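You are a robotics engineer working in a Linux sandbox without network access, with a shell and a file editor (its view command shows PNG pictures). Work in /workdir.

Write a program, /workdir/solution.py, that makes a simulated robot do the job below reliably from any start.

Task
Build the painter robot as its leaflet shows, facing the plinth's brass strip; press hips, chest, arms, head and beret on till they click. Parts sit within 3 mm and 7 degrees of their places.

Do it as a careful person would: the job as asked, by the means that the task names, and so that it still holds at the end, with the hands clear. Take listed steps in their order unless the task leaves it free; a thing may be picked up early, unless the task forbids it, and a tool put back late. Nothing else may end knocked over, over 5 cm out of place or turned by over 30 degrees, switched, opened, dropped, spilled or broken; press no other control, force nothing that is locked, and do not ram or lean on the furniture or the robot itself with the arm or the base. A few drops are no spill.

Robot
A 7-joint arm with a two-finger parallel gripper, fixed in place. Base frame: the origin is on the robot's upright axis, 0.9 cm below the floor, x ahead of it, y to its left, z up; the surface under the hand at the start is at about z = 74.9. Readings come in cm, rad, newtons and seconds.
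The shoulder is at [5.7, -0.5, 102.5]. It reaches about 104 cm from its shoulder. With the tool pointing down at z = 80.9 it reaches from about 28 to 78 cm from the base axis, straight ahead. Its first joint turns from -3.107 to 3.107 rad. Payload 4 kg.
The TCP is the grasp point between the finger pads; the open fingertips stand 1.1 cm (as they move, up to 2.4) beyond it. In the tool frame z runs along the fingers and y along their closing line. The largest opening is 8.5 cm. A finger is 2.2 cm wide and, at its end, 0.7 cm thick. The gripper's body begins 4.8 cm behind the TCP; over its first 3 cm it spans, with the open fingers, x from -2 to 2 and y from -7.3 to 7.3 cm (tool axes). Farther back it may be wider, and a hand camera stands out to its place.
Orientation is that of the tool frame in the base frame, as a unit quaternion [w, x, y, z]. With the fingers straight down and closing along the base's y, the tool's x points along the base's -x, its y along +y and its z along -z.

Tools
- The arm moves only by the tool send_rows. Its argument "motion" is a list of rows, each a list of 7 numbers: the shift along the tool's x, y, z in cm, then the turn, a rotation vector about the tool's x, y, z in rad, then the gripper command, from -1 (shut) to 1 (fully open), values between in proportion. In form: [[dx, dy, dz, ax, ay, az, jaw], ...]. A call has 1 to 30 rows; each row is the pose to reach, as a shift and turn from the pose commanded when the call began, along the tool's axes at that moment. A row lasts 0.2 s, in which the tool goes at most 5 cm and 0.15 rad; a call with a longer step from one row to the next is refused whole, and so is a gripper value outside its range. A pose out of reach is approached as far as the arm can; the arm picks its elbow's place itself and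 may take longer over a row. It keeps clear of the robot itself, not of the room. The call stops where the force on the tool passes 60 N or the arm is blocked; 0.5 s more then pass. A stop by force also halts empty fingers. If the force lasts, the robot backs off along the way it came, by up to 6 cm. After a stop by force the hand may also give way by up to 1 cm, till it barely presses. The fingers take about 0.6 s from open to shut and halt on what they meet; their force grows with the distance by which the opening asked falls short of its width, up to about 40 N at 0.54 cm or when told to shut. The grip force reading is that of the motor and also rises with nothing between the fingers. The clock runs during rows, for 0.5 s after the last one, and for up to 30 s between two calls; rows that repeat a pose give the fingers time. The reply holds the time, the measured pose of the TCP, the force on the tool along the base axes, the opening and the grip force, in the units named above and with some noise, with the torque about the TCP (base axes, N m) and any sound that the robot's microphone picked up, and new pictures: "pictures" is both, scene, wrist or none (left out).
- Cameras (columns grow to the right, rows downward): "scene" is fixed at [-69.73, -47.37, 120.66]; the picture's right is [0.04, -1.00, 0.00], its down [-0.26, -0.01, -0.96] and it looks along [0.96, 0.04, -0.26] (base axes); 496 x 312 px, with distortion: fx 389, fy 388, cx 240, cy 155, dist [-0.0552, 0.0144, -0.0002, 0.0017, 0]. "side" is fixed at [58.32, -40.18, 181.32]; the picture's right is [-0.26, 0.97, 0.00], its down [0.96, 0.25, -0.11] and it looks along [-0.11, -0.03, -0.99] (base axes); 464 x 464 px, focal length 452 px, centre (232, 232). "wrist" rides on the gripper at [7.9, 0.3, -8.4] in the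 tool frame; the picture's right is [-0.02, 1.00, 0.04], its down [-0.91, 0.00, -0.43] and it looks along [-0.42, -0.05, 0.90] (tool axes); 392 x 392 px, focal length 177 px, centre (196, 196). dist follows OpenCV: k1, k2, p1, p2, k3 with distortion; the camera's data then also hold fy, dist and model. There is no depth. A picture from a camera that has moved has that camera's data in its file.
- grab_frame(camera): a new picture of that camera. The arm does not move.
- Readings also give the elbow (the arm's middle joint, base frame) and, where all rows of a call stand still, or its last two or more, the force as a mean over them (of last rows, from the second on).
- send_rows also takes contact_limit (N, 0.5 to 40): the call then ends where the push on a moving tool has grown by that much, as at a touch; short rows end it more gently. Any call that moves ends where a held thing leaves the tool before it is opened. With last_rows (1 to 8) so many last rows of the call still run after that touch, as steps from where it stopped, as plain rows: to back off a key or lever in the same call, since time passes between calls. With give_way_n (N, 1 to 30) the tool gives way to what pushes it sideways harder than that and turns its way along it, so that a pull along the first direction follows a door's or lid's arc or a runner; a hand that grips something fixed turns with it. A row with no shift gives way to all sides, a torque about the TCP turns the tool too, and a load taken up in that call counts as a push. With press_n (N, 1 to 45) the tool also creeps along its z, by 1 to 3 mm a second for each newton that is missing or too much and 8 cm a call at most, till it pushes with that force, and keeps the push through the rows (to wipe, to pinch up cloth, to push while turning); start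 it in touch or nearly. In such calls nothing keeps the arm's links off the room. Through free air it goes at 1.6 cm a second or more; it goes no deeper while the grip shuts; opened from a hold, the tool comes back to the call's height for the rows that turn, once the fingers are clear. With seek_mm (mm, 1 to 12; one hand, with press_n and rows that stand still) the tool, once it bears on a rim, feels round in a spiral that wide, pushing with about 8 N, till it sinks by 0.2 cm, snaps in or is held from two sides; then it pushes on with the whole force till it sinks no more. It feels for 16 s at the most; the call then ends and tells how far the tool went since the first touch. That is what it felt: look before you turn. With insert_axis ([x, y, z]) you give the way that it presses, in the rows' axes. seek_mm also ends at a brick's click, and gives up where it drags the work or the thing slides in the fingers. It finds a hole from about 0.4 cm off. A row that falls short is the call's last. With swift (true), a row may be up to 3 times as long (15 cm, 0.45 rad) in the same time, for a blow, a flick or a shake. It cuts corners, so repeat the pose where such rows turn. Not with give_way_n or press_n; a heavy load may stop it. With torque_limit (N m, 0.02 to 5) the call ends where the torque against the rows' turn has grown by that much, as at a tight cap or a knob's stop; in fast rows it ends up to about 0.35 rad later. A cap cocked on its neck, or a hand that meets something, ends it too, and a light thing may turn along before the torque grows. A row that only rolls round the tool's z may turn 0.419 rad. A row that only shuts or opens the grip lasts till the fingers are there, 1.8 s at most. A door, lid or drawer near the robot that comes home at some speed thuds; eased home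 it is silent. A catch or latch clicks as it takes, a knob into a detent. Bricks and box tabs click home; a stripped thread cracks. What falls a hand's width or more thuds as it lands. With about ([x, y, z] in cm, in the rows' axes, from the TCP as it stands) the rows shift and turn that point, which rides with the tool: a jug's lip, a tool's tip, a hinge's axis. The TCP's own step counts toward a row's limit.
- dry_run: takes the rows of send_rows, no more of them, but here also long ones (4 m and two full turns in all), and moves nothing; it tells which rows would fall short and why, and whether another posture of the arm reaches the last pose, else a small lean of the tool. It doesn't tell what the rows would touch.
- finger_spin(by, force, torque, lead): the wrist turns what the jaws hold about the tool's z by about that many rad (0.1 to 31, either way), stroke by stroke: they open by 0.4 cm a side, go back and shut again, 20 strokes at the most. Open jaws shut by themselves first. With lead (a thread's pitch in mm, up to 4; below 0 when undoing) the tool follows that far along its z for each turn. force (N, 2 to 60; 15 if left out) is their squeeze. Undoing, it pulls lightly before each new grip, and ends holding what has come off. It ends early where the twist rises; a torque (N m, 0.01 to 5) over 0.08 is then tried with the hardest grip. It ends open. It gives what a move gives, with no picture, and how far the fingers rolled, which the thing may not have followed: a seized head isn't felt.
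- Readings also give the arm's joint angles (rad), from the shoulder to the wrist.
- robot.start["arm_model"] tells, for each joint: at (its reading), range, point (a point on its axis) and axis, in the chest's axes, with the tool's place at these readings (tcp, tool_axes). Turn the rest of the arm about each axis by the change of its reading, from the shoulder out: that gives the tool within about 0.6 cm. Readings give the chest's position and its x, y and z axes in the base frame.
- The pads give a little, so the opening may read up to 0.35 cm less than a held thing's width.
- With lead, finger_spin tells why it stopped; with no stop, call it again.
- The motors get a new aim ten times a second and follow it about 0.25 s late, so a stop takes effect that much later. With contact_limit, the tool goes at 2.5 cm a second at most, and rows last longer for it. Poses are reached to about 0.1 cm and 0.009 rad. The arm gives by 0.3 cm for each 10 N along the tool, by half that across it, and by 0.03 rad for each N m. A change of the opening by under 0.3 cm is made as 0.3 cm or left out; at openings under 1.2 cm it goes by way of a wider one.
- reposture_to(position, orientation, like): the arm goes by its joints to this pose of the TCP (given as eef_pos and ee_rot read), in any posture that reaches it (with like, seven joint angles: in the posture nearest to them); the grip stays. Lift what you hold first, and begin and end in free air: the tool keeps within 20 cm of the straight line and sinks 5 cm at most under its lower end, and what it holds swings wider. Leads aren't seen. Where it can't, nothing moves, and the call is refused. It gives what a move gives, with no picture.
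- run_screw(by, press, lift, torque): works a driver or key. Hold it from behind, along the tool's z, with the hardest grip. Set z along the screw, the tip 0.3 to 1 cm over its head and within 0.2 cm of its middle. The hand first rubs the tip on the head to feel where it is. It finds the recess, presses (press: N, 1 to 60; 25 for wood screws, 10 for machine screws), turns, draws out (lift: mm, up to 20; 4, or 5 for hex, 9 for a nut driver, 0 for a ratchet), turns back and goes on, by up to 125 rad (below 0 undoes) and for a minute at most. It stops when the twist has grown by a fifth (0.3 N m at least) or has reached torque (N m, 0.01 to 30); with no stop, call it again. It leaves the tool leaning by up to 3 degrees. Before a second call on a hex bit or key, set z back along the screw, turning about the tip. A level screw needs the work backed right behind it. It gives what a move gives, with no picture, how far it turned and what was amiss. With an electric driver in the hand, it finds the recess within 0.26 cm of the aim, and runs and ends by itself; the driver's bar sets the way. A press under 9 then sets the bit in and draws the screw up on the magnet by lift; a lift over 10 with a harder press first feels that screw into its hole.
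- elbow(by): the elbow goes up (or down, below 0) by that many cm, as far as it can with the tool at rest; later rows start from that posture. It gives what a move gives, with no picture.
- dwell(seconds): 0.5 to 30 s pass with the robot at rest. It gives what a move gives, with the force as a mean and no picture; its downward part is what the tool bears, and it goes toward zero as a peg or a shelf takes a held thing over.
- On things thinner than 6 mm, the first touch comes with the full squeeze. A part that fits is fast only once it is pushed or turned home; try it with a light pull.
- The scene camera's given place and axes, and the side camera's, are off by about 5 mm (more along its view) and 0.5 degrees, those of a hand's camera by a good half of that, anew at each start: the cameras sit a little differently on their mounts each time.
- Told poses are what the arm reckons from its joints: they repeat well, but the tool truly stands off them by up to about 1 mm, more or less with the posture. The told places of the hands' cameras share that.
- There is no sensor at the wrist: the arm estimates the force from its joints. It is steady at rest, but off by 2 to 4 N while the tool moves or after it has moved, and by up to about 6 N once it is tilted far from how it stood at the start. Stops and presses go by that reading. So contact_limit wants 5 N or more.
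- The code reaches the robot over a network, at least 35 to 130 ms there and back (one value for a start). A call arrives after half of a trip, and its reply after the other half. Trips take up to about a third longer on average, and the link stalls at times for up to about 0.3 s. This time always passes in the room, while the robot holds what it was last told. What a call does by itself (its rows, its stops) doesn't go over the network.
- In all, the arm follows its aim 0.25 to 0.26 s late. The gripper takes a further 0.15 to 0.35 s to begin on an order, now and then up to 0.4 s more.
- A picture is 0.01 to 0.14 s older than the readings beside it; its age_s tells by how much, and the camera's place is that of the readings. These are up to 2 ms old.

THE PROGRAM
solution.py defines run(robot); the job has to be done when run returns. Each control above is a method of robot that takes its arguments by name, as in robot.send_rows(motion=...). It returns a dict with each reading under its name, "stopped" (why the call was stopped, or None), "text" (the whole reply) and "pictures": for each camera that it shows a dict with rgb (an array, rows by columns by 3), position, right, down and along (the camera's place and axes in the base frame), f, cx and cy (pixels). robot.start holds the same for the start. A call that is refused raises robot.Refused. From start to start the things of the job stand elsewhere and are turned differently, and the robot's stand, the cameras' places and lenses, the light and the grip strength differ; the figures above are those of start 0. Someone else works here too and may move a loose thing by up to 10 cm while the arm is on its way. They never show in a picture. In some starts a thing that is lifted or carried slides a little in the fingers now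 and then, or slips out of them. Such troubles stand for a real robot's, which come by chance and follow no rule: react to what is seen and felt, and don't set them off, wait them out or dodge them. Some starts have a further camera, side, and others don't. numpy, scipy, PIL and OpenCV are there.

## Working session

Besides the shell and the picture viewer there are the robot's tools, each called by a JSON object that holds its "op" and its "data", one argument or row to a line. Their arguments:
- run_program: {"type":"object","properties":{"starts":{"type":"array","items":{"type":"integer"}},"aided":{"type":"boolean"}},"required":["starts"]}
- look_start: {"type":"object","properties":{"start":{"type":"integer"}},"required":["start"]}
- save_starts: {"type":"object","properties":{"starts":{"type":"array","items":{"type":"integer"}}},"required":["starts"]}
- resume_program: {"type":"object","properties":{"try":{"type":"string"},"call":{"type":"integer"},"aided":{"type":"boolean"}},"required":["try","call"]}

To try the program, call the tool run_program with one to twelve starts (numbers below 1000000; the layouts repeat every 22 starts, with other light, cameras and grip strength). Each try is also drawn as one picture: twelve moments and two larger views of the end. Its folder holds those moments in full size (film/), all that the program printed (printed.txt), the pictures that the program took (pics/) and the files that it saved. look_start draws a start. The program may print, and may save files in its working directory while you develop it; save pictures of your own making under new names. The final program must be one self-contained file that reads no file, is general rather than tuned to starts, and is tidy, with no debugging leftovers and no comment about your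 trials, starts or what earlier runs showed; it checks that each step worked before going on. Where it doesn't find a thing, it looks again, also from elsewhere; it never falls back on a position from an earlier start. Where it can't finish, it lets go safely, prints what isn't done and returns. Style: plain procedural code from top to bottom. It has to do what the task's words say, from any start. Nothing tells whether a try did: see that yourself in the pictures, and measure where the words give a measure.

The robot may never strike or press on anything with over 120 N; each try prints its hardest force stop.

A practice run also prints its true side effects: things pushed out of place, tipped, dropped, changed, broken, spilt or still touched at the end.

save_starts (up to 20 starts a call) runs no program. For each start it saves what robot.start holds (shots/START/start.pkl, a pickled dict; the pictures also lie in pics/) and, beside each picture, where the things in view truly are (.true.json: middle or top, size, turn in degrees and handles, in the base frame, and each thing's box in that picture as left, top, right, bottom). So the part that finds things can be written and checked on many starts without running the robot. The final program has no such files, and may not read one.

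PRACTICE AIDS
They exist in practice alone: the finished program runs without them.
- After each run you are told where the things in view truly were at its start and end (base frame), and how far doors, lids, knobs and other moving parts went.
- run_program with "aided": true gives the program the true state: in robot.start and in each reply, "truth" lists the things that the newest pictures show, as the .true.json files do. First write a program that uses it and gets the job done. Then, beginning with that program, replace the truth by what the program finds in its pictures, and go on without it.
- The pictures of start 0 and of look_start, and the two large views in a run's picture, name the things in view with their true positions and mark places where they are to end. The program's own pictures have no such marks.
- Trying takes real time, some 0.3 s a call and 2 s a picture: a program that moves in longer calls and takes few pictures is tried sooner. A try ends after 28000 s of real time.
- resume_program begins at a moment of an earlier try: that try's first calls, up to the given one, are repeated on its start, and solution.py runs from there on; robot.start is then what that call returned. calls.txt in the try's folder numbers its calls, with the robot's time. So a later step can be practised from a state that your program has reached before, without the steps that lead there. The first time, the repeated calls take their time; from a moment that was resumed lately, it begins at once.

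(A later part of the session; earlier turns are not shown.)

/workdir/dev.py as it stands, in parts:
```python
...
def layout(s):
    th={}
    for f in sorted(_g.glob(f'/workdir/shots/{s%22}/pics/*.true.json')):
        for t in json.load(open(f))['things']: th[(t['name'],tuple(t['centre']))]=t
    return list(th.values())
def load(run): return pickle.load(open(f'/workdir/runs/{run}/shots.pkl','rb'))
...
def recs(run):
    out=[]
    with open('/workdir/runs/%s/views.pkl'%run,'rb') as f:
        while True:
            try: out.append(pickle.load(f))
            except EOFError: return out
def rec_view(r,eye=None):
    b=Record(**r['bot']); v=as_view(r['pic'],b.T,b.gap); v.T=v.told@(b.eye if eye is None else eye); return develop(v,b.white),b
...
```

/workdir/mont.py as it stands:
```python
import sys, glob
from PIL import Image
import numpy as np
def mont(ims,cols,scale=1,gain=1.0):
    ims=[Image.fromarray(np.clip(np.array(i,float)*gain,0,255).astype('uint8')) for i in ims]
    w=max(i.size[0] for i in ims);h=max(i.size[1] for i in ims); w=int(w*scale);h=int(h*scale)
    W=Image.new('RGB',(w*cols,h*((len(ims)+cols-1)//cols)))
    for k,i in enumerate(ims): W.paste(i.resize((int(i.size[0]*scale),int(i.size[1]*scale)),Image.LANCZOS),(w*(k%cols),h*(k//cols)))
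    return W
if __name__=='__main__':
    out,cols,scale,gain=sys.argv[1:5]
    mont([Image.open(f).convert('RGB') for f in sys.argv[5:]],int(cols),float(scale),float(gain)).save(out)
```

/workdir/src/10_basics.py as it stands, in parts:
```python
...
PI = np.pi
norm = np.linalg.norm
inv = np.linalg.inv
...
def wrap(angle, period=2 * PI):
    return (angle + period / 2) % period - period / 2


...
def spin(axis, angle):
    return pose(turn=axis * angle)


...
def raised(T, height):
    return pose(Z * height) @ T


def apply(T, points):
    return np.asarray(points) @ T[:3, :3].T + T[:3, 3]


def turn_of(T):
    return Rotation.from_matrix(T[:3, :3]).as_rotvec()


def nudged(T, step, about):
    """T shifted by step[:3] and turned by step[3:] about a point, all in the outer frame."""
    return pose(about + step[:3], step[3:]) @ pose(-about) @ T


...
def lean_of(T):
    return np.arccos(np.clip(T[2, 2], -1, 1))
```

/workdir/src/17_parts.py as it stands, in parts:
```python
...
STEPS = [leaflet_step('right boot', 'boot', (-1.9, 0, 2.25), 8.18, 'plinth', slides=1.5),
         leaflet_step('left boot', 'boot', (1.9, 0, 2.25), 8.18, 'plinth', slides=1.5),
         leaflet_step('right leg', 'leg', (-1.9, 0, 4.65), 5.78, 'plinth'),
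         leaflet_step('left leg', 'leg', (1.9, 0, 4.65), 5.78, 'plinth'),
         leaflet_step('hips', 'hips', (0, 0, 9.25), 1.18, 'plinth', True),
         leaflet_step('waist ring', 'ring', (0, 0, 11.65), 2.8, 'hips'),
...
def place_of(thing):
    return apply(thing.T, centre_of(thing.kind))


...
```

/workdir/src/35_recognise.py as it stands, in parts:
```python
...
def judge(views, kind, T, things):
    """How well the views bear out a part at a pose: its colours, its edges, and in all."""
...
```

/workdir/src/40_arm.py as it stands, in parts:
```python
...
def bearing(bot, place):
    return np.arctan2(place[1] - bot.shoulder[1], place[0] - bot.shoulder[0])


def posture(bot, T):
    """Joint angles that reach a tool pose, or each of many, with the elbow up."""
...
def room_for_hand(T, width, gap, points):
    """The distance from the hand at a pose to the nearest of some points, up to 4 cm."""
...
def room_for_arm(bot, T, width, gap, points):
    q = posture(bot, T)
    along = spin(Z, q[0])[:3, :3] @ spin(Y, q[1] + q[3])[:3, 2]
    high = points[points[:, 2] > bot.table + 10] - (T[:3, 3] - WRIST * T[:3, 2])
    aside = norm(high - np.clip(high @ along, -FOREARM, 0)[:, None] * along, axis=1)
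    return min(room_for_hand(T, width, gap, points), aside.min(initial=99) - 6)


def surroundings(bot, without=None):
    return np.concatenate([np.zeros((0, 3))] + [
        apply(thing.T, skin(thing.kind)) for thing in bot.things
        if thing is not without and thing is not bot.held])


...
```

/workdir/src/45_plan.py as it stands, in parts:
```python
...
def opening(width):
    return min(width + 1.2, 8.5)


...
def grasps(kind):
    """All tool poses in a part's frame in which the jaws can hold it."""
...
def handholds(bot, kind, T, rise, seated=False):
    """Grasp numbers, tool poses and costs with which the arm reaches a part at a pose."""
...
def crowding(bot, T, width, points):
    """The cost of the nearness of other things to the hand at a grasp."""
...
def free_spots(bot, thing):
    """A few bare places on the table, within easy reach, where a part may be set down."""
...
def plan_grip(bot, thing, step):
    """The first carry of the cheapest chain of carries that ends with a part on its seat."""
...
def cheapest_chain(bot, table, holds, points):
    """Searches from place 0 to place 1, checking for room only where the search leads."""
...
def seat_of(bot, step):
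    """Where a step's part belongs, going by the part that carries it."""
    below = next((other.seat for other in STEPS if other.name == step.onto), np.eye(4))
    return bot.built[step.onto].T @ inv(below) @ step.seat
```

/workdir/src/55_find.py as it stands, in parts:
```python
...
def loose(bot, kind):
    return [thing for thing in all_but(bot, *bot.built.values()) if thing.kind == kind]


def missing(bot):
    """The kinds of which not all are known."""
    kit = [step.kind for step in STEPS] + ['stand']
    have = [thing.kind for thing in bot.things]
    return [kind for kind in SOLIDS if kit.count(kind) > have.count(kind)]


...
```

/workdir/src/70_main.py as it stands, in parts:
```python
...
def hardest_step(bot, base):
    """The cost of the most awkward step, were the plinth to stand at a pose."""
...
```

```bash
cd /workdir && cat src/25_colour.py src/30_vision.py src/35_recognise.py src/38_map.py
```

```text
# ---------------------------------------------------------------- colours

# Hue, its leeway (degrees), least and most saturation, least brightness; the table is white.
PAINTS = {RED: (4, 16, 0.42, 2, 0.2), BLUE: (223, 18, 0.3, 2, 0.1), TEAL: (180, 19, 0.3, 2, 0.1),
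          ORANGE: (36, 12, 0.58, 2, 0.35), YELLOW: (49, 10, 0.55, 2, 0.5),
          PURPLE: (283, 24, 0.4, 2, 0.15), CREAM: (45, 22, 0.09, 0.62, 0.4),
          WOOD: (38, 12, 0.2, 0.8, 0.45), BRASS: (41, 15, 0.4, 2, 0.15)}


def ramp(value, middle, width):
    return np.clip((value - middle) / width + 0.5, 0, 1)


def develop(view, white):
    """Adds to a view how much each pixel looks like each paint, from 0 to 255."""
    balanced = (view.rgb / white).astype(np.float32)
    hue, saturation, value = cv2.split(cv2.cvtColor(balanced, cv2.COLOR_RGB2HSV))
    like = np.zeros((HAND + 1,) + hue.shape, np.float32)
    for colour, (middle, leeway, least, most, darkest) in PAINTS.items():
        like[colour] = (ramp(abs(wrap(hue - middle, 360)), leeway, -8)
                        * ramp(saturation, least, 0.04 + 0.3 * least)
                        * ramp(saturation, most, -0.15) * ramp(value, darkest, 0.1)
                        * ramp(saturation * value, min(least, 0.15), 0.08))
    like[BLACK] = ramp(value, 0.55, -0.4) * ramp(saturation * value, 0.17, -0.1)
    like[HOLE] = ramp(value, 0.7, -0.4)
    like[STEEL] = ramp(saturation, 0.45, -0.2)
    view.shade, view.like = balanced, np.round(255 * like).astype(np.uint8)
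    return view

# ---------------------------------------------------------------- outlines


def project(view, points):
    local = (points - view.T[:3, 3]) @ view.T[:3, :3]
    depth = local[..., 2]
    return local[..., :2] / np.maximum(depth, 1e-3)[..., None] * view.f + view.centre, depth


def rays(view, pixels):
    flat = (np.asarray(pixels, float) - view.centre) / view.f
    return unit(np.concatenate([flat, np.ones_like(flat[..., :1])], -1) @ view.T[:3, :3].T)


def on_plane(view, pixels, height):
    ways = rays(view, pixels)
    return view.T[:3, 3] + ways * (height - view.T[2, 3]) / np.minimum(ways[..., 2:], -0.02)


def sample(image, pixels):
    """The image's values at an (n, m, 2) array of pixel places."""
    return cv2.remap(image, pixels.astype(np.float32), None, cv2.INTER_LINEAR,
                     borderMode=cv2.BORDER_REPLICATE)


def cast(origin, ways, bodies):
    """Distance, colour, body number and piece number of what each ray meets first."""
    reach = np.full(len(ways), np.inf)
    hit = np.full((len(ways), 3), -1)
    for b, (solids, T) in enumerate(bodies):
        start = (origin - T[:3, 3]) @ T[:3, :3]
        local = ways @ T[:3, :3]
        for k, piece in enumerate(solids):
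            offset = piece.middle - start
            near = np.flatnonzero(offset @ offset - np.maximum(local @ offset, 0) ** 2
                                  < piece.radius ** 2)
            if not len(near):
                continue
            slope = local[near] @ piece.planes[:, :3].T + 1e-12
            t = -(piece.planes[:, :3] @ start + piece.planes[:, 3]) / slope
            enter = np.where(slope < 0, t, -np.inf).max(1)
            leave = np.where(slope > 0, t, np.inf).min(1)
            first = (enter < leave) & (enter > 0) & (enter < reach[near])
            reach[near[first]] = enter[first]
            hit[near[first]] = piece.colour, b, k
    return reach, hit[:, 0], hit[:, 1], hit[:, 2]


def outline(view, solids, T, others, count=160):
    """Points on the colour edges of a body that the view should show."""
    rings = []
    for k, piece in enumerate(solids):
        pixels, depth = project(view, apply(T, piece.points))
        if depth.min() > 1.5:
            ring = cv2.convexHull(pixels.astype(np.float32), returnPoints=False)[:, 0]
            ring = np.append(ring, ring[0])
            sides = np.diff(pixels[ring], axis=0)
            rings.append((k, piece.points[ring], sides, np.r_[0, np.cumsum(norm(sides, axis=1))]))
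    step = max(1.2, sum(ring[3][-1] for ring in rings) / count)
    points, normals, pieces = [np.zeros((0, 3))], [np.zeros((0, 2))], [np.zeros(0, int)]
    for k, corners, sides, run in rings:
        at = np.arange(step / 2, run[-1], step)
        i = np.searchsorted(run, at) - 1
        share = ((at - run[i]) / (run[i + 1] - run[i]))[:, None]
        points.append(corners[i] * (1 - share) + corners[i + 1] * share)
        normals.append(unit(sides[i, ::-1] * (1, -1)))
        pieces.append(np.full(len(at), k))
    points, normals, pieces = map(np.concatenate, (points, normals, pieces))
    world = apply(T, points)
    pixels = project(view, world)[0]
    n = len(points)
    probes = np.r_[pixels - 0.8 * normals, pixels + 1.2 * normals]
    reach, colour, body, piece = cast(view.T[:3, 3], rays(view, probes), [(solids, T)] + others)
    hidden = (reach[n:] < norm(world - view.T[:3, 3], axis=1) - 0.7) & (body[n:] > 0)
    keep = (body[:n] == 0) & (piece[:n] == pieces) & (colour[:n] != colour[n:]) & ~hidden
    keep &= ((pixels > 3) & (pixels < view.size - 4)).all(1)
    return Record(points=points[keep], pixels=pixels[keep], normals=normals[keep],
                  inner=colour[:n][keep], outer=colour[n:][keep], step=step)


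def find_edges(view, line, window):
    """For each outline point: how far out its edge truly lies (pixels), and how clear it is."""
    offsets = np.arange(-window - 2.5, window + 2.6, 0.5)
    grid = line.pixels[:, None] + line.normals[:, None] * offsets[:, None]
    shade = sample(view.shade, grid)
    like = np.zeros(grid.shape[:2], np.float32)
    for colour in np.unique(line.inner):
        rows = line.inner == colour
        like[rows] = sample(view.like[colour], grid[rows]) / 255
    at = np.arange(5, len(offsets) - 5)
    inside = (like[:, at - 2] + like[:, at - 3] + like[:, at - 5]) / 3
    outside = (like[:, at + 2] + like[:, at + 3] + like[:, at + 5]) / 3
    jump = shade[:, at + 3] - shade[:, at - 3]
    slope = norm(shade[:, at + 1] - shade[:, at - 1], axis=2)
    sharp = np.minimum(slope, 0.8 * norm(jump, axis=2))
    fits = inside * (1.15 - outside)
    dark = np.isin(line.inner, (HOLE, BLACK)) & (line.outer != HAND)
    fits[line.inner == HOLE] = 0.8
    fits[dark] *= jump[dark].sum(2) > 0
    merit = fits * sharp / (sharp + 0.12) * np.exp(-0.5 * (offsets[at] / (1.1 * window)) ** 2)
    best = merit.argmax(1)
    rows = np.arange(len(best))
    along = np.einsum('nmc,nc->nm', np.diff(shade, axis=1), unit(jump[rows, best]))
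    middles = offsets[:-1] + 0.25
    found = offsets[at][best]
    for _ in range(3):
        weight = np.maximum(along, 0) * np.clip(1.75 - abs(middles - found[:, None]), 0, 0.5)
        found = (weight @ middles + 1e-9 * found) / (weight.sum(1) + 1e-9)
    clear = fits[rows, best] * sharp[rows, best] / (sharp[rows, best] + 0.06)
    return found, np.clip((clear - 0.06) / 0.4, 0, 1)


def edge_slopes(view, world, normals):
    """How far each outline point moves along its normal (pixels) for each cm in the room."""
    local = (world - view.T[:3, 3]) @ view.T[:3, :3]
    towards = -(normals * local[:, :2]).sum(1) / local[:, 2]
    return (np.c_[normals, towards] * view.f / local[:, 2:]) @ view.T[:3, :3].T


# ---------------------------------------------------------------- recognising and measuring

ON_TABLE = np.array([1.0, 1.0, 0.03, 0.002, 0.002, 0.5])
ANY_WAY = np.array([1.0, 1.0, 1.0, 0.3, 0.3, 0.3])
CELL = 0.4
MAIN_COLOUR = {'plinth': BLACK, 'boot': RED, 'leg': BLUE, 'hips': TEAL, 'ring': BLACK,
               'chest': TEAL, 'fist': BLUE, 'palm': BLUE, 'collar': ORANGE, 'head': CREAM,
               'beret': RED, 'pot': PURPLE, 'brush': ORANGE, 'stand': WOOD}


def bodies_of(things):
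    return [(SOLIDS[thing.kind], thing.T) for thing in things]


def in_the_way(view, T, things):
    """The hand, and those of some things that may hide or border a body in a view."""
    way = unit(T[:3, 3] - view.T[:3, 3])
    return [view.hand] + bodies_of([
        thing for thing in things if norm(np.cross(place_of(thing) - view.T[:3, 3], way)) < 13])


def edge_terms(view, solids, T, others, window, count=160):
    line = outline(view, solids, T, others, count)
    if not len(line.points):
        return np.zeros((0, 3)), np.zeros((0, 3)), np.zeros(0), np.zeros(0)
    miss, clear = find_edges(view, line, window)
    world = apply(T, line.points)
    telling = ~(np.isin(line.inner, (BLACK, HOLE)) & np.isin(line.outer, (BLACK, HAND)))
    return (world[telling], edge_slopes(view, world, line.normals)[telling], miss[telling],
            (clear / (1 + (4 * miss / window) ** 2))[telling])


def fit(views, solids, T, leeway, things, windows=(6, 4, 3, 2, 2), axes=np.eye(3)):
    """The pose near T at which a body's outline lies best on the edges in the views."""
    pivot = np.mean([piece.middle for piece in solids], axis=0)
    prior = np.kron(np.eye(2), axes) / leeway
    now = T
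    for window in windows:
        about = apply(now, pivot)
        H = prior @ prior.T
        g = H @ np.r_[apply(T, pivot) - about, turn_of(T @ inv(now))]
        for view in views:
            world, slopes, miss, weight = edge_terms(view, solids, now,
                                                     in_the_way(view, now, things), window)
            J = np.c_[slopes, np.cross(world - about, slopes)]
            weight = weight * (2 / window) ** 2
            H, g = H + J.T @ (J * weight[:, None]), g + J.T @ (weight * miss)
        now = nudged(now, np.linalg.solve(H, g), about)
    return now


def judge(views, kind, T, things):
    """How well the views bear out a part at a pose: its colours, its edges, and in all."""
    rows = []
    for view in views:
        others = in_the_way(view, T, things)
        pixels, depth = project(view, apply(T, skin(kind)))
        low, high = np.maximum(pixels.min(0), 0), np.minimum(pixels.max(0), view.size - 1)
        if depth.min() < 2 or (high - low).min() < 1:
            continue
        grid = np.stack(np.meshgrid(*np.linspace(low, high, 26).T), -1).reshape(-1, 2)
        _, colour, body, _ = cast(view.T[:3, 3], rays(view, grid), [(SOLIDS[kind], T)] + others)
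        column, row = np.round(grid[body == 0]).astype(int).T
        cell = (high - low).prod() / 25 ** 2 * (depth.mean() / view.f) ** 2
        weight = edge_terms(view, SOLIDS[kind], T, others, 4, 120)[3]
        like = view.like[colour[body == 0], row, column] / 255
        rows.append((len(like) * cell, like.sum() * cell, len(weight), weight.sum()))
    area, painted, length, edged = np.sum(rows + [(1e-6, 0, 3, 0)], axis=0)
    colours, edges = painted / area, edged / length
    return Record(kind=kind, T=T, colours=colours, quality=colours * edges,
                  shown=area / aspects(kind)[3].mean(),
                  merit=(painted - 0.45 * area) / max(len(rows), 1) * (0.3 + edges))


def measure(views, kind, T, leeway, things):
    return judge(views, kind, fit(views, SOLIDS[kind], T, leeway, things), things)


@functools.lru_cache(maxsize=None)
def aspects(kind):
    """For many lines of sight: coloured points spread over what shows of a part, and its area."""
    k = np.arange(150) + 0.5
    height, angle = 1 - k / 75, k * 2.39996
    ways = np.c_[np.sqrt(1 - height ** 2)[:, None] * np.c_[np.cos(angle), np.sin(angle)], height]
    found = []
    for way in ways:
        across = unit(np.cross(way, (0.3, 0.5, 0.8)))
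        axes = np.array([across, np.cross(way, across)])
        flat = (skin(kind) - centre_of(kind)) @ axes.T
        grid = np.stack(np.meshgrid(*np.linspace(flat.min(0), flat.max(0), 22).T), -1)
        eye = centre_of(kind) - 60 * way
        sights = unit(60 * way + grid.reshape(-1, 2) @ axes)
        reach, colour, body, _ = cast(eye, sights, [(SOLIDS[kind], np.eye(4))])
        hits = np.flatnonzero(body == 0)
        some = hits[np.linspace(0, len(hits) - 1, 70).astype(int)]
        found.append((eye + sights[some] * reach[some, None], colour[some],
                      len(hits) * np.ptp(flat, axis=0).prod() / 21 ** 2))
    return (ways, *map(np.array, zip(*found)))


def cover(view, bodies, margin):
    """The pixels that some bodies take up in a view."""
    mask = np.zeros(view.rgb.shape[:2], np.uint8)
    for solids, T in bodies:
        for piece in solids:
            pixels, depth = project(view, apply(T, piece.points))
            if (depth > 0.5).sum() > 2:
                cv2.fillConvexPoly(mask, cv2.convexHull(np.round(pixels[depth > 0.5]).astype(
                    np.int32)), 1)
    return cv2.dilate(mask, np.ones((2 * margin + 1,) * 2, np.uint8)) > 0


def pixels_at(view, points, masked):
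    """Rows and columns of points in a view, and which of them it shows."""
    pixels, depth = project(view, points)
    column, row = np.moveaxis(np.clip(pixels + 0.5, 0, view.size - 1).astype(int), -1, 0)
    inside = (depth > 2) & (pixels.min(-1) > 0) & (pixels < view.size - 1).all(-1)
    return row, column, inside & ~masked[row, column]


def guesses(views, masks, kind, place, count):
    """The poses of a part lying near a place that best match the colours in the views."""
    ways, points, colours, areas = aspects(kind)
    shifts = np.mgrid[-3:4, -3:4, :1].reshape(3, -1).T * np.sqrt(areas.max()) / 7
    found = []
    for rest in rests(kind):
        yaws = [0] if kind in ROUND and abs(rest.T[2, 2]) > 0.99 else np.arange(24) * PI / 12
        poses = np.array([pose(place, Z * yaw) @ rest.T for yaw in yaws])
        score = 0
        for view, mask in zip(views, masks):
            n = ((unit(place - view.T[:3, 3]) @ poses[:, :3, :3]) @ ways.T).argmax(1)
            world = points[n] @ np.swapaxes(poses[:, :3, :3], 1, 2) + poses[:, None, :3, 3]
            row, column, shown = pixels_at(view, world + shifts[:, None, None], mask)
            like = view.like[colours[n], row, column] / 255
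            score = score + ((like - 0.45) * shown).mean(2) * areas[n]
        best = score.max(0)
        found += [(best[k] * (1 if rest.firm else 0.9), pose(shifts[score[:, k].argmax()]) @ poses[k])
                  for k in np.flatnonzero((best >= np.roll(best, 1)) & (best >= np.roll(best, -1)))]
    found.sort(key=lambda guess: -guess[0])
    return [T for score, T in found[:count] if score > max(0.7 * found[0][0], 0)]


def best_views(views, place, count):
    """Near views of a place, from directions as different as there are."""
    left = [view for view in views if pixels_at(view, place + Z, view.blocked)[2]]
    chosen = []
    while left and len(chosen) < count:
        ways = [unit(view.T[:3, 3] - place) for view in chosen]
        merits = [min([0.6] + [norm(unit(view.T[:3, 3] - place) - way) for way in ways])
                  / norm(view.T[:3, 3] - place) ** 2 for view in left]
        chosen.append(left.pop(int(np.argmax(merits))))
    return chosen


def colour_patches(views, masks, colours, grid):
    """The colour, middle and area of each patch of a grid on whose colour the views agree."""
    votes, count = np.zeros((len(colours),) + grid.shape[:2]), 0
    for view, mask in zip(views, masks):
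        row, column, shown = pixels_at(view, grid, mask)
        votes += view.like[colours][:, row, column] * shown / 255
        count = count + shown
    for colour, share in zip(colours, votes / np.maximum(count, min(len(views), 2.5))):
        labels, _ = ndimage.label(ndimage.binary_fill_holes(
            share > (0.25 if colour == PURPLE else 0.52)))
        depth = ndimage.distance_transform_edt(labels)
        for k, window in enumerate(ndimage.find_objects(labels)):
            inside = labels[window] == k + 1
            if inside.sum() > 1:
                yield (colour, np.average(grid[window][inside], 0, depth[window][inside]),
                       inside.sum() * CELL ** 2)


def offers_for(views, masks, kind, place, things):
    """Measured poses in which a part may be lying at a place."""
    offers = [measure(views, kind, T, ON_TABLE, things)
              for T in guesses(views, masks, kind, place, 5)]
    offers.sort(key=lambda offer: -offer.merit)
    near = min(norm(view.T[:3, 3] - place) for view in views) < 26
    for offer in offers[:2]:
        if kind in FRONT_MARKED:
            offers.append(judge(views, kind, offer.T @ spin(Z, PI), things))
        if near and offers[0].quality < 0.55:
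            offers.append(measure(views, kind, offer.T, ANY_WAY, things))
            offers[-1].merit *= 0.8
    for offer in offers:
        offer.merit *= 1.04 if offer.T[2, 2] > 0.98 else 1
    return offers


def recognise(views, kinds, middle, radius, known, yard=None):
    """Parts of the given kinds that lie round a place at its level, apart from the known ones."""
    steps = np.arange(-radius, radius, CELL)
    grid = np.stack(np.meshgrid(steps, steps, [0]), -1)[:, :, 0] + middle
    colours = sorted({MAIN_COLOUR[kind] for kind in kinds})
    things, tried = list(known), []
    for height in (0.8, 0.8, 3.2):
        above = [([piece for piece in solids if apply(T, piece.points)[:, 2].max() > middle[2] + 0.3],
                  T) for solids, T in bodies_of(things)]
        masks = {id(view): view.blocked | cover(view, above, 1) for view in views}
        offers = [measure(best_views(views, place_of(thing), 3), 'brush', raised(thing.T, 0.4),
                          ON_TABLE / 5, things) for thing in things
                  if thing.kind == 'stand' and 'brush' in kinds]
        for colour, place, area in colour_patches(views, masks.values(), colours, grid + Z * height):
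            place[2] = middle[2]
            near = best_views(views, place, 3)
            if (len(near) < 2 or (yard is not None and not yard[cell_of(place)])
                    or any(colour == other and norm(place - spot) < 0.7 for other, spot in tried)):
                continue
            tried.append((colour, place))
            for kind in kinds:
                least = 0.01 if kind in ('pot', 'brush') else 0.06
                if MAIN_COLOUR[kind] == colour and least < area / aspects(kind)[3].max() < 3:
                    offers += offers_for(near, [masks[id(view)] for view in near], kind, place, things)
        for offer in sorted(offers, key=lambda offer: -offer.merit):
            if offer.quality > 0.22 and offer.merit > 0 and not any(
                    overlap(offer, other) for other in things):
                things.append(offer)
    return sorted(things[len(known):], key=lambda thing: -thing.quality)


def overlap(one, other):
    """Whether two things would take up the same room."""
    offset = one.T[:3, 3] - other.T[:3, 3]
    if {one.kind, other.kind} == {'brush', 'stand'}:
        return norm(offset) < 2 and abs(offset[2]) < 0.2
    for a, b in ((one, other), (other, one)) if norm(offset) < 15 else ():
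        points = apply(inv(b.T) @ a.T, 0.8 * skin(a.kind) + 0.2 * centre_of(a.kind))
        depth = np.min([(points @ piece.planes[:, :3].T + piece.planes[:, 3]).max(1)
                        for piece in SOLIDS[b.kind]], axis=0)
        if (depth < 0).mean() > 0.15:
            return True
    return False

# ---------------------------------------------------------------- the table and its clutter

MAP_REACH = 115


def table_white(views):
    """The colour of the table: that of the bright, nearly grey pixels beside the teal parts."""
    samples = []
    for view in views:
        hue, saturation, value = cv2.split(cv2.cvtColor(view.rgb.astype(np.float32),
                                                        cv2.COLOR_RGB2HSV))
        teal = ndimage.binary_erosion((abs(hue - 185) < 45) & (saturation > 0.45) & (value > 25))
        near = ndimage.distance_transform_edt(~teal) + (0 if teal.any() else np.inf)
        samples.append(view.rgb[(near > 6) & (near < 20) & (saturation < 0.45) & ~view.blocked])
    samples = np.concatenate(samples)
    if len(samples) < 100:
        samples = np.concatenate([view.rgb[~view.blocked] for view in views])
    return np.median(samples[samples.sum(1) >= np.percentile(samples.sum(1), 30)], axis=0)


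def hull_of(mask):
    filled = np.zeros(mask.shape, np.uint8)
    if mask.any():
        cv2.fillConvexPoly(filled, cv2.convexHull(np.argwhere(mask)[:, ::-1].astype(np.int32)), 1)
    return filled > 0


def wide_areas(mask):
    labels, _ = ndimage.label(mask)
    return mask & (np.bincount(labels.ravel()) > 80)[labels]


def in_range(view, points):
    row, column, shown = pixels_at(view, points, view.blocked)
    return row, column, shown & (norm(points - view.T[:3, 3], axis=-1) < 72)


def plain_cells(grid, views, things):
    """For each cell of the table's plane: the share of views that show something there, and
    its colour. Things already known count as bare table."""
    seen, marked, shade = np.zeros(grid.shape[:2]), 0, 0
    for view in views:
        row, column, shown = in_range(view, grid)
        known = cover(view, bodies_of(things), 5)
        soft = cv2.GaussianBlur(view.shade, (0, 0), 1.2)
        rough = cv2.morphologyEx(np.log(soft + 0.1), cv2.MORPH_GRADIENT, np.ones((5, 5))).max(2)
        seen += shown
        marked += shown & (((rough > 0.16) | (soft.max(2) < 0.35)) & ~known)[row, column]
        shade += np.where(known[..., None], 1, soft)[row, column] * shown[..., None]
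    return np.where(seen, marked, 1) / np.maximum(seen, 1), shade / np.maximum(seen, 1)[..., None]


def bench_tops(bot, grid, marked, shade):
    """The bare cells of the plinth's table, and of it and its neighbour, behind the front edge."""
    taken = ndimage.binary_propagation(marked > 0.6, mask=ndimage.binary_opening(marked > 0))
    bare = ndimage.binary_opening(~taken & (shade.max(2) > 0.55))
    grey = wide_areas(bare & (shade.min(2) > 0.87 * shade.max(2)))
    wood = wide_areas(bare & (shade[..., 2] < 0.78 * shade[..., 0]) & (shade[..., 0] > 0.75))
    away = norm(grid - bot.built['plinth'].T[:3, 3], axis=2)
    joined = ndimage.binary_dilation(grey, iterations=2)
    near = grey & ndimage.binary_propagation(away < 12, mask=joined & (away < 40))
    ways = np.array([spin(Z, angle)[:3, 0] for angle in np.arange(0, 2 * PI, 0.02)])
    edges = np.percentile(grid[near | wood | (away < 4)] @ ways.T, 0.5, axis=0)
    behind = grid @ ways[edges.argmax()] > edges.max() - 2
    grey &= ndimage.binary_propagation(near, mask=joined & behind)
    return grey, grey | (wood & behind)


def map_table(bot, views):
    """Finds the bare table, how high anything unknown on it can be, and spots worth a look."""
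    steps = np.arange(-MAP_REACH, MAP_REACH + 1)
    grid = np.stack(np.meshgrid(steps, steps, [bot.table], indexing='ij'), -1)[:, :, 0]
    marked, shade = plain_cells(grid, views, bot.things)
    grey, ground = bench_tops(bot, grid, marked, shade)
    benches = ndimage.binary_erosion(hull_of(ground), iterations=2)
    height, standing = np.zeros(marked.shape), benches & ~ground
    bulky = ndimage.binary_opening(standing & (marked > 0.3), iterations=3)
    for level in np.arange(1, 30, 2):
        height[standing] = level
        standing |= ndimage.binary_dilation(standing, iterations=2) & bulky
        points, free = grid[standing] + Z * level, False
        for view in views:
            behind = on_plane(view, project(view, points)[0], bot.table)
            free |= ground[cell_of(behind)] & in_range(view, behind)[2]
        standing[standing] = ~free
    coarse = ndimage.maximum_filter(height, 2)[::2, ::2]
    below = ndimage.minimum_filter(coarse, 3)
    bot.clutter = np.concatenate([
        grid[::2, ::2][(coarse == level) | ((coarse > level) & (below < level))] + Z * level
        for level in np.arange(1, 30, 2)])
    room = ndimage.distance_transform_edt(grey)[::2, ::2]
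    bot.bare = np.c_[grid[::2, ::2, :2][room > 2], room[room > 2]]
    bot.yard = ((ndimage.distance_transform_edt(~hull_of(grey)) < 12)
                & (ndimage.minimum_filter(height, 9) < 16))
    blobs, _ = ndimage.label(benches & (marked > 0.6))
    bot.leads = [grid[blobs == k + 1].mean(0) for k, window in enumerate(ndimage.find_objects(blobs))
                 if 1 < min(blobs[window].shape) and max(blobs[window].shape) < 16]
    LOG(keep=dict(marked=marked, shade=shade, ground=ground, grey=grey, height=height))


def cell_of(points):
    cells = np.clip(np.round(points[..., :2]).astype(int) + MAP_REACH, 0, 2 * MAP_REACH)
    return cells[..., 0], cells[..., 1]
```

```bash
cd /workdir && export OMP_NUM_THREADS=1 && cat > v.py <<'E'
from dev import *
for run,i in (('019_start33',7),('019_start38',7)):
    R=recs(run); b=Record(**R[-1]['bot']); st=STEPS[i]; th=loose(b,st.kind)[0]
    pickle.dump(R[-1]['bot'],open('/tmp/%s.pkl'%run,'wb'))
    pts=surroundings(b,th)
    print(run,'plinth',b.built['plinth'].T[:3,3],np.degrees(turn_of(b.built['plinth'].T)[2]),'fist',th.T[:3,3],np.degrees(turn_of(th.T)))
    sets=[]
    for T,rise,seated in ((th.T,4,False),(seat_of(b,st),st.depth+2,True)):
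        n,tl,c=handholds(b,st.kind,T,rise,seated)
        w=grasps(st.kind).width
        cr=np.array([crowding(b,t,w[k],pts) for k,t in zip(n,tl)])
        r1=np.array([[room_for_hand(t,w[k],opening(w[k]),pts),room_for_arm(b,t,w[k],opening(w[k]),pts),room_for_hand(raised(t,3),w[k],opening(w[k]),pts)] for k,t in zip(n,tl)])
        print(seated,len(n),np.isfinite(cr).sum())
        if seated:
            for k in np.argsort(-r1.min(1))[:6]: print(n[k],c[k].round(2),r1[k],np.degrees(PI-lean_of(tl[k])).round(),posture(b,tl[k]))
        sets.append(set(n[np.isfinite(cr)]))
    print(sets[0]&sets[1], len(free_spots(b,th)))
    t0=time.time()
    try: p=plan_grip(b,th,st); print(p.cost)
    except Trouble as e: print(e)
    print(time.time()-t0)
E
python v.py
```

```text
019_start33 plinth [ 66.83 -39.18  74.6 ] -36.606016291692164 fist [ 56.53 -31.99  74.63] [ -0.01   0.   -54.32]
False 180 162
True 10 4
1 1.56 [0.25 0.25 0.9 ] 0.0 [-0.62  1.05 -0.    0.49  0.    1.6  -1.6 ]
78 1.55 [0.25 0.25 0.9 ] 0.0 [-0.62  1.05 -0.    0.49  0.    1.6   1.54]
77 1.02 [0.25 0.25 0.55] 0.0 [-0.62  1.05 -0.    0.51  0.    1.58  1.54]
0 1.03 [0.25 0.25 0.55] 0.0 [-0.62  1.05 -0.    0.51  0.    1.58 -1.6 ]
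84 2.09 [0.14 0.14 1.21] 10.0 [-0.7   1.05 -0.    0.5  -0.17  1.6   1.62]
72 2.08 [0.14 0.14 1.21] 10.0 [-0.7   1.05 -0.    0.5  -0.17  1.6  -1.52]
set() 4
no grip on the arm with the fist leads to its place
0.39298081398010254
019_start38 plinth [74.68 -4.5  74.77] 36.32990482818256 fist [ 51.69 -25.66  74.82] [  0.     0.02 140.96]
False 173 169
True 42 2
0 0.98 [0.25 0.25 0.55] 0.0 [-0.14  1.05 -0.    0.5   0.    1.59 -0.8 ]
77 1.56 [0.25 0.25 0.55] 0.0 [-0.14  1.05 -0.    0.5   0.    1.59  2.34]
8 1.54 [0.12 0.12 1.14] 10.0 [-0.08  0.9  -0.    0.8   0.14  1.32 -0.89]
150 1.94 [0.12 0.12 1.14] 10.0 [-0.08  0.9  -0.    0.8   0.14  1.32  2.25]
149 1.57 [0.12 0.12 0.77] 10.0 [-0.08  0.9  -0.    0.81  0.14  1.32  2.25]
7 1.18 [0.12 0.12 0.77] 10.0 [-0.08  0.9  -0.    0.81  0.14  1.32 -0.89]
set() 4
no grip on the arm with the fist leads to its place
0.5599312782287598
```

```bash
cd /workdir && export OMP_NUM_THREADS=1 && cat > v.py <<'E'
from dev import *
for run in ('019_start33','019_start38'):
    R=recs(run); i=[k for k,r in enumerate(R) if 'bare' in r['bot'] and r['bot']['jaw']<0.9][0]
    pickle.dump(R[i]['bot'],open('/tmp/%s_0.pkl'%run,'wb'))
    bot=Record(**R[i]['bot']); plinth=bot.built['plinth']; print(run,i,list(bot.built),[(t.kind,apply(inv(plinth.T),place_of(t))[:2].round(1).tolist()) for t in bot.things if norm(place_of(t)-plinth.T[:3,3])<17])
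    points = surroundings(bot, plinth)
    inwards = bearing(bot, plinth.T[:3, 3]) + PI
    for shift, aside, turn in itertools.product((4.3, 2.0), (0, -0.6, 0.6), (0, -0.42, 0.42)):
        goal = nudged(plinth.T, np.r_[shift * spin(Z, inwards + aside)[:3, 0], Z * turn], plinth.T[:3, 3])
        c=[(abs(apply(inv(goal), p)[:, :2]) - (6, 5)).max(1).min() for p in (points,bot.clutter)]
        holds = [handholds(bot, 'plinth', T, 4) for T in (plinth.T, goal)]
        chain = cheapest_chain(bot, grasps('plinth'), holds, points)
        print(shift,aside,turn,np.round(c,1),[len(h[0]) for h in holds],chain and round(chain.cost,1),round(hardest_step(bot,goal),1))
E
python v.py
```

```text
019_start33 28 ['plinth'] [('plinth', [-0.0, -0.3]), ('boot', [-1.8, 12.3]), ('fist', [-13.3, -2.8]), ('pot', [4.4, 10.0])]
4.3 0 0 [1.  5.5] [0, 140] None 20
4.3 0 -0.42 [0.3 6.1] [0, 96] None 4.1
4.3 0 0.42 [0.1 5.1] [0, 108] None 20
4.3 -0.6 0 [1.5 6.5] [0, 114] None 20
4.3 -0.6 -0.42 [0.2 6.6] [0, 96] None 4.2
4.3 -0.6 0.42 [1.1 4.8] [0, 96] None 20
4.3 0.6 0 [1.9 4.5] [0, 114] None 20
4.3 0.6 -0.42 [1.6 5.1] [0, 96] None 4.5
4.3 0.6 0.42 [0.5 4.4] [0, 96] None 20
2.0 0 0 [3.3 4.2] [0, 40] None 20
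2.0 0 -0.42 [2.4 4.1] [0, 84] None 5.9
2.0 0 0.42 [2.2 3.7] [0, 84] None 20
2.0 -0.6 0 [2.9 4.6] [0, 12] None 20
2.0 -0.6 -0.42 [2.1 4.3] [0, 80] None 5.6
2.0 -0.6 0.42 [2.1 3. ] [0, 80] None 20
2.0 0.6 0 [3.7 3.1] [0, 0] None 20
2.0 0.6 -0.42 [3.1 3.8] [0, 80] None 6.2
2.0 0.6 0.42 [2.2 3.2] [0, 80] None 20
019_start38 28 ['plinth'] [('plinth', [0.0, -0.3]), ('ring', [-13.0, -2.5]), ('brush', [1.4, 10.3]), ('stand', [1.4, 10.3])]
4.3 0 0 [ 0.5 -3.2] [96, 112] 0.8 4.0
4.3 0 -0.42 [ 1.8 -2.5] [96, 142] 0.8 4.6
4.3 0 0.42 [-0.5 -2.9] [96, 92] 0.7 3.8
4.3 -0.6 0 [-0.8 -1.1] [96, 112] 0.8 4.1
4.3 -0.6 -0.42 [-0.3 -1.1] [96, 140] 0.8 20
4.3 -0.6 0.42 [-2.1 -1.1] [96, 96] 0.7 3.9
4.3 0.6 0 [ 1.1 -4.1] [96, 112] 0.8 3.6
4.3 0.6 -0.42 [-0. -4.] [96, 128] 0.8 4.8
4.3 0.6 0.42 [ 1.3 -3.4] [96, 83] 0.7 4.0
2.0 0 0 [ 2.  -1.4] [96, 96] 0.8 4.3
2.0 0 -0.42 [ 1.9 -1.8] [96, 118] 0.8 20
2.0 0 0.42 [ 0.  -1.9] [96, 80] 0.7 20
2.0 -0.6 0 [ 1.4 -0.5] [96, 96] 0.8 4.6
2.0 -0.6 -0.42 [ 1.5 -1.2] [96, 114] 0.8 20
2.0 -0.6 0.42 [-0.2 -0.7] [96, 90] 0.7 20
2.0 0.6 0 [ 3.1 -1.9] [96, 96] 0.8 4.5
2.0 0.6 -0.42 [ 1.5 -1.8] [96, 112] 0.8 20
2.0 0.6 0.42 [ 0.9 -2.3] [96, 80] 0.7 20
```

```bash
cd /workdir && ls runs | tail -12; ls runs/019_start13; head -c 600 runs/019_start13/calls.txt; grep -rh "row's line" runs/*/printed.txt runs/*/calls.txt runs/*/log.txt 2>/dev/null | cut -c1-400 | head -5; cat /tmp/mem.txt | tail -2; nproc; df -h /workdir | tail -1; du -sh runs
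```

```text
015_start20
015_start3
016_start16
017_start16
018_start22
018_start3
019_start13
019_start20
019_start22
019_start33
019_start38
019_start42
calls.txt
film
film.png
log.txt
pics
printed.txt
solution.py
views.pkl
1 1.6 s send_rows
2 9.7 s reposture_to
3 13.8 s send_rows
4 14.7 s send_rows
5 16.5 s send_rows
6 17.3 s send_rows
7 19.2 s send_rows
8 20.0 s send_rows
9 21.9 s send_rows
10 22.7 s send_rows
11 24.5 s send_rows
12 25.4 s send_rows
13 27.4 s send_rows
14 28.2 s send_rows
15 30.1 s send_rows
16 30.9 s send_rows
17 32.7 s send_rows
18 33.5 s send_rows
19 35.8 s send_rows
20 36.7 s send_rows
21 44.2 s send_rows
22 45.0 s send_rows
23 47.1 s send_rows
24 47.9 s send_rows
25 50.0 s send_rows
26 50.8 s send_rows
27 53.0 s send_rows
28 53.8 s send_rows
29 55.9 s send_rows
30 56.7 s send_rows
31 58.9 (0, 0) [ 0.03 -0.12  0.07] down -0.05 stopped in row 4: the force on the tool changed by as much as was asked; the commanded pose now lies on the row's line, as far along as the tool got [-1.2, -0.2, -0.5]
(0.05, 0) [ 0.07 -0.12  0.09] down -0.1 stopped in row 5: the force on the tool changed by as much as was asked; the commanded pose now lies on the row's line, as far along as the tool got [-2.9, -1.0, -0.8]
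(0.1, 0) [ 0.08 -0.14  0.07] down -0.08 stopped in row 4: the force on the tool changed by as much as was asked; the commanded pose now lies on the row's line, as far along as the tool got [-3.0, -1.7, -0.8]
(-0.05, 0) [ 0.04 -0.14  0.08] down 0.45 stopped in row 5: the force on the tool changed by as much as was asked; the commanded pose now lies on the row's line, as far along as the tool got [-1.2, -0.7, 0.6]
(-0.1, 0) [ 0.   -0.14  0.01] down 0.48 stopped in row 7: the force on the tool changed by as much as was asked; the commanded pose now lies on the row's line, as far along as the tool got [-2.6, 0.6, 0.3]
Mem:            3984         597        2929          13         689        3386
Mem:            3984         353        3310          13         552        3631
2
/dev/vda        252G  3.4G   78G   5% /
1.9G	runs
```

```bash
cd /workdir && export OMP_NUM_THREADS=1 && cat > v.py <<'E'
from dev import *
bot=Record(**pickle.load(open('/tmp/019_start38_0.pkl','rb'))); P=bot.built['plinth'].T
print(missing(bot))
c=apply(inv(P),bot.clutter); print(c[norm(c[:,:2],axis=1)<16].round(0).tolist())
print([(t['name'],apply(inv(P),t['centre']).round(0).tolist()) for t in layout(16) if norm(np.array(t['centre'])-P[:3,3])<22])
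E
python v.py
```

```text
[]
[[-9.0, 1.0, 1.0], [-8.0, 2.0, 1.0], [-7.0, 4.0, 1.0], [2.0, 15.0, 1.0], [-7.0, -0.0, 1.0], [-6.0, 1.0, 1.0], [8.0, 13.0, 1.0], [9.0, 12.0, 1.0], [10.0, 10.0, 1.0], [11.0, 11.0, 1.0], [10.0, 7.0, 1.0], [11.0, 8.0, 1.0], [9.0, 2.0, 1.0], [11.0, 4.0, 1.0], [12.0, 6.0, 1.0], [13.0, 7.0, 1.0], [10.0, -0.0, 1.0], [11.0, 1.0, 1.0], [12.0, 3.0, 1.0], [13.0, 4.0, 1.0], [6.0, -10.0, 1.0], [7.0, -8.0, 1.0], [12.0, -2.0, 1.0], [13.0, -0.0, 1.0], [14.0, 2.0, 1.0], [6.0, -13.0, 1.0], [7.0, -11.0, 1.0], [8.0, -9.0, 1.0], [10.0, -8.0, 1.0], [14.0, -1.0, 1.0], [8.0, -14.0, 1.0], [11.0, -9.0, 1.0], [12.0, -7.0, 1.0], [8.0, 13.0, 3.0], [9.0, 12.0, 3.0], [10.0, 10.0, 3.0], [10.0, 7.0, 3.0], [11.0, 8.0, 3.0], [11.0, 4.0, 3.0], [12.0, 6.0, 3.0], [11.0, 1.0, 3.0], [12.0, 3.0, 3.0], [6.0, -10.0, 3.0], [7.0, -8.0, 3.0], [13.0, -0.0, 3.0], [14.0, 2.0, 3.0], [6.0, -13.0, 3.0], [7.0, -11.0, 3.0], [8.0, -9.0, 3.0], [10.0, -8.0, 3.0], [8.0, -14.0, 3.0], [11.0, -9.0, 3.0], [12.0, -7.0, 3.0], [11.0, 4.0, 5.0], [11.0, 1.0, 5.0], [6.0, -10.0, 5.0], [7.0, -8.0, 5.0], [6.0, -13.0, 5.0], [7.0, -11.0, 5.0], [8.0, -9.0, 5.0], [10.0, -8.0, 5.0], [8.0, -14.0, 5.0], [11.0, -9.0, 5.0], [12.0, -7.0, 5.0], [6.0, -10.0, 7.0], [7.0, -8.0, 7.0], [6.0, -13.0, 7.0], [7.0, -11.0, 7.0], [8.0, -9.0, 7.0], [10.0, -8.0, 7.0], [8.0, -14.0, 7.0], [11.0, -9.0, 7.0], [12.0, -7.0, 7.0], [6.0, -10.0, 9.0], [7.0, -8.0, 9.0], [6.0, -13.0, 9.0], [7.0, -11.0, 9.0], [8.0, -9.0, 9.0], [10.0, -8.0, 9.0], [8.0, -14.0, 9.0], [11.0, -9.0, 9.0], [12.0, -7.0, 9.0], [6.0, -10.0, 11.0], [7.0, -8.0, 11.0], [6.0, -13.0, 11.0], [7.0, -11.0, 11.0], [8.0, -9.0, 11.0], [10.0, -8.0, 11.0], [8.0, -14.0, 11.0], [11.0, -9.0, 11.0], [12.0, -7.0, 11.0], [6.0, -10.0, 13.0], [7.0, -8.0, 13.0], [6.0, -13.0, 13.0], [7.0, -11.0, 13.0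], [8.0, -9.0, 13.0], [10.0, -8.0, 13.0], [8.0, -14.0, 13.0], [11.0, -9.0, 13.0], [12.0, -7.0, 13.0], [6.0, -10.0, 15.0], [7.0, -8.0, 15.0], [6.0, -13.0, 15.0], [7.0, -11.0, 15.0], [8.0, -9.0, 15.0], [10.0, -8.0, 15.0], [8.0, -14.0, 15.0], [11.0, -9.0, 15.0], [12.0, -7.0, 15.0], [6.0, -10.0, 17.0], [7.0, -8.0, 17.0], [6.0, -13.0, 17.0], [7.0, -11.0, 17.0], [8.0, -9.0, 17.0], [10.0, -8.0, 17.0], [8.0, -14.0, 17.0], [11.0, -9.0, 17.0], [12.0, -7.0, 17.0], [6.0, -10.0, 19.0], [7.0, -8.0, 19.0], [6.0, -13.0, 19.0], [7.0, -11.0, 19.0], [8.0, -9.0, 19.0], [10.0, -8.0, 19.0], [8.0, -14.0, 19.0], [11.0, -9.0, 19.0], [12.0, -7.0, 19.0], [6.0, -10.0, 21.0], [7.0, -8.0, 21.0], [6.0, -13.0, 21.0], [7.0, -11.0, 21.0], [8.0, -9.0, 21.0], [10.0, -8.0, 21.0], [8.0, -14.0, 21.0], [11.0, -9.0, 21.0], [12.0, -7.0, 21.0], [6.0, -10.0, 23.0], [7.0, -8.0, 23.0], [6.0, -13.0, 23.0], [7.0, -11.0, 23.0], [8.0, -9.0, 23.0], [10.0, -8.0, 23.0], [8.0, -14.0, 23.0], [11.0, -9.0, 23.0], [12.0, -7.0, 23.0], [6.0, -10.0, 25.0], [7.0, -8.0, 25.0], [6.0, -13.0, 25.0], [7.0, -11.0, 25.0], [8.0, -9.0, 25.0], [10.0, -8.0, 25.0], [8.0, -14.0, 25.0], [11.0, -9.0, 25.0], [12.0, -7.0, 25.0], [6.0, -10.0, 27.0], [7.0, -8.0, 27.0], [6.0, -13.0, 27.0], [7.0, -11.0, 27.0], [8.0, -9.0, 27.0], [10.0, -8.0, 27.0], [8.0, -14.0, 27.0], [11.0, -9.0, 27.0], [12.0, -7.0, 27.0], [6.0, -10.0, 29.0], [7.0, -8.0, 29.0], [6.0, -13.0, 29.0], [7.0, -11.0, 29.0], [8.0, -9.0, 29.0], [10.0, -8.0, 29.0], [8.0, -14.0, 29.0], [9.0, -12.0, 29.0], [10.0, -10.0, 29.0], [11.0, -9.0, 29.0], [12.0, -7.0, 29.0]]
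[('maquette plinth', [0.0, -0.0, 4.0]), ('ribbed waist ring', [-13.0, -2.0, -1.0]), ('tiny paintbrush', [1.0, 10.0, 3.0]), ('robot hip block', [3.0, 20.0, 0.0]), ('robot chest', [-19.0, 6.0, 1.0])]
```

```bash
cd /workdir && export OMP_NUM_THREADS=1 && grep -h -B1 -A2 "TROUBLE.*\(slip\|moved\)" runs/01[6-9]*/log.txt | cut -c1-130; cat > v.py <<'E'
from dev import *
for run in ('019_start13','019_start20','019_start22','019_start33','019_start38','019_start42'):
    R=recs(run); b=Record(**R[30]['bot']); P=b.built['plinth'].T
    q=[]
    for r in R[16:25]:
        v,bb=rec_view(r,b.eye); j=judge([v],'plinth',P,[]); q.append(j.quality)
    d=np.array([abs(wrap(r['bot']['joints']-posture(b,r['bot']['T']))) for r in R])
    print(run,np.round(q,2),np.percentile(d.max(1),[50,90,100]),np.abs([r['bot']['joints'] for r in R]).max(0))
E
python v.py
```

```text
  gripped 1.0 [-0.02 -0.01 -0.07] bias [ 0.08 -0.   -0.03] [ 0.     0.047 -0.   ] #67
  TROUBLE the hips slipped from the fingers [46.6 48.4 16.5] #67
== hips 448.1 #67
  look far [47. 52. 75.] #67
--
   heard: thud #170
  TROUBLE the brush slipped from the fingers [54.6 30.5 25.2] #170
== brush 1163.2 #170
  look far [55. 31. 74.] #170
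--
  confirm [-0.04 -0.01  0.  ] 0.01 0.0 #40
  TROUBLE the boot has moved [46.  -6.3  6.1] #40
== right boot 217.8 #40
  found boot q0.70 E(-0.03 -0.01 0.05 y0 t0) 0.94 0.0 -0.01 #46
--
  gripped 1.01 [-0.09 -0.04  0.01] bias [ 0.03 -0.    0.04] [-0.001  0.055 -0.   ] #80
  TROUBLE the hips slipped from the fingers [ 49.5 -40.6   9.4] #80
== hips 471.2 #80
  look far [ 50. -40.  74.] #80
--
  gripped 5.21 [-0.    0.03 -0.01] bias [-0.02  0.    0.  ] [-0.     0.001 -0.   ] #84
  TROUBLE the chest slipped from the fingers [ 61.4 -11.5   6.4] #84
== chest 566.4 #84
  look far [ 59. -11.  75.] #84
019_start13 [0.55 0.6  0.78 0.67 0.51 0.61 0.62 0.65 0.58] [0.66 0.93 1.52] [1.16 1.42 1.49 2.39 1.9  1.86 2.78]
019_start20 [0.68 0.5  0.58 0.72 0.69 0.55 0.71 0.64 0.51] [1.   1.36 1.81] [2.08 1.83 1.81 2.34 1.93 1.94 2.64]
019_start22 [0.65 0.84 0.62 0.64 0.74 0.63 0.75 0.7  0.78] [0.2  0.69 0.87] [1.66 1.26 0.8  2.07 1.89 1.84 2.39]
019_start33 [0.8  0.73 0.75 0.54 0.66 0.82 0.7  0.77 0.69] [0.29 0.59 1.31] [1.8  1.25 0.97 2.03 1.61 1.63 1.94]
019_start38 [0.6  0.72 0.78 0.46 0.66 0.53 0.66 0.67 0.53] [0.25 0.59 0.98] [1.19 1.4  0.98 2.4  1.59 1.68 2.24]
019_start42 [0.63 0.66 0.68 0.71 0.61 0.59 0.69 0.63 0.57] [1.02 1.35 1.6 ] [2.15 1.24 1.6  2.4  1.92 1.91 2.81]
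```

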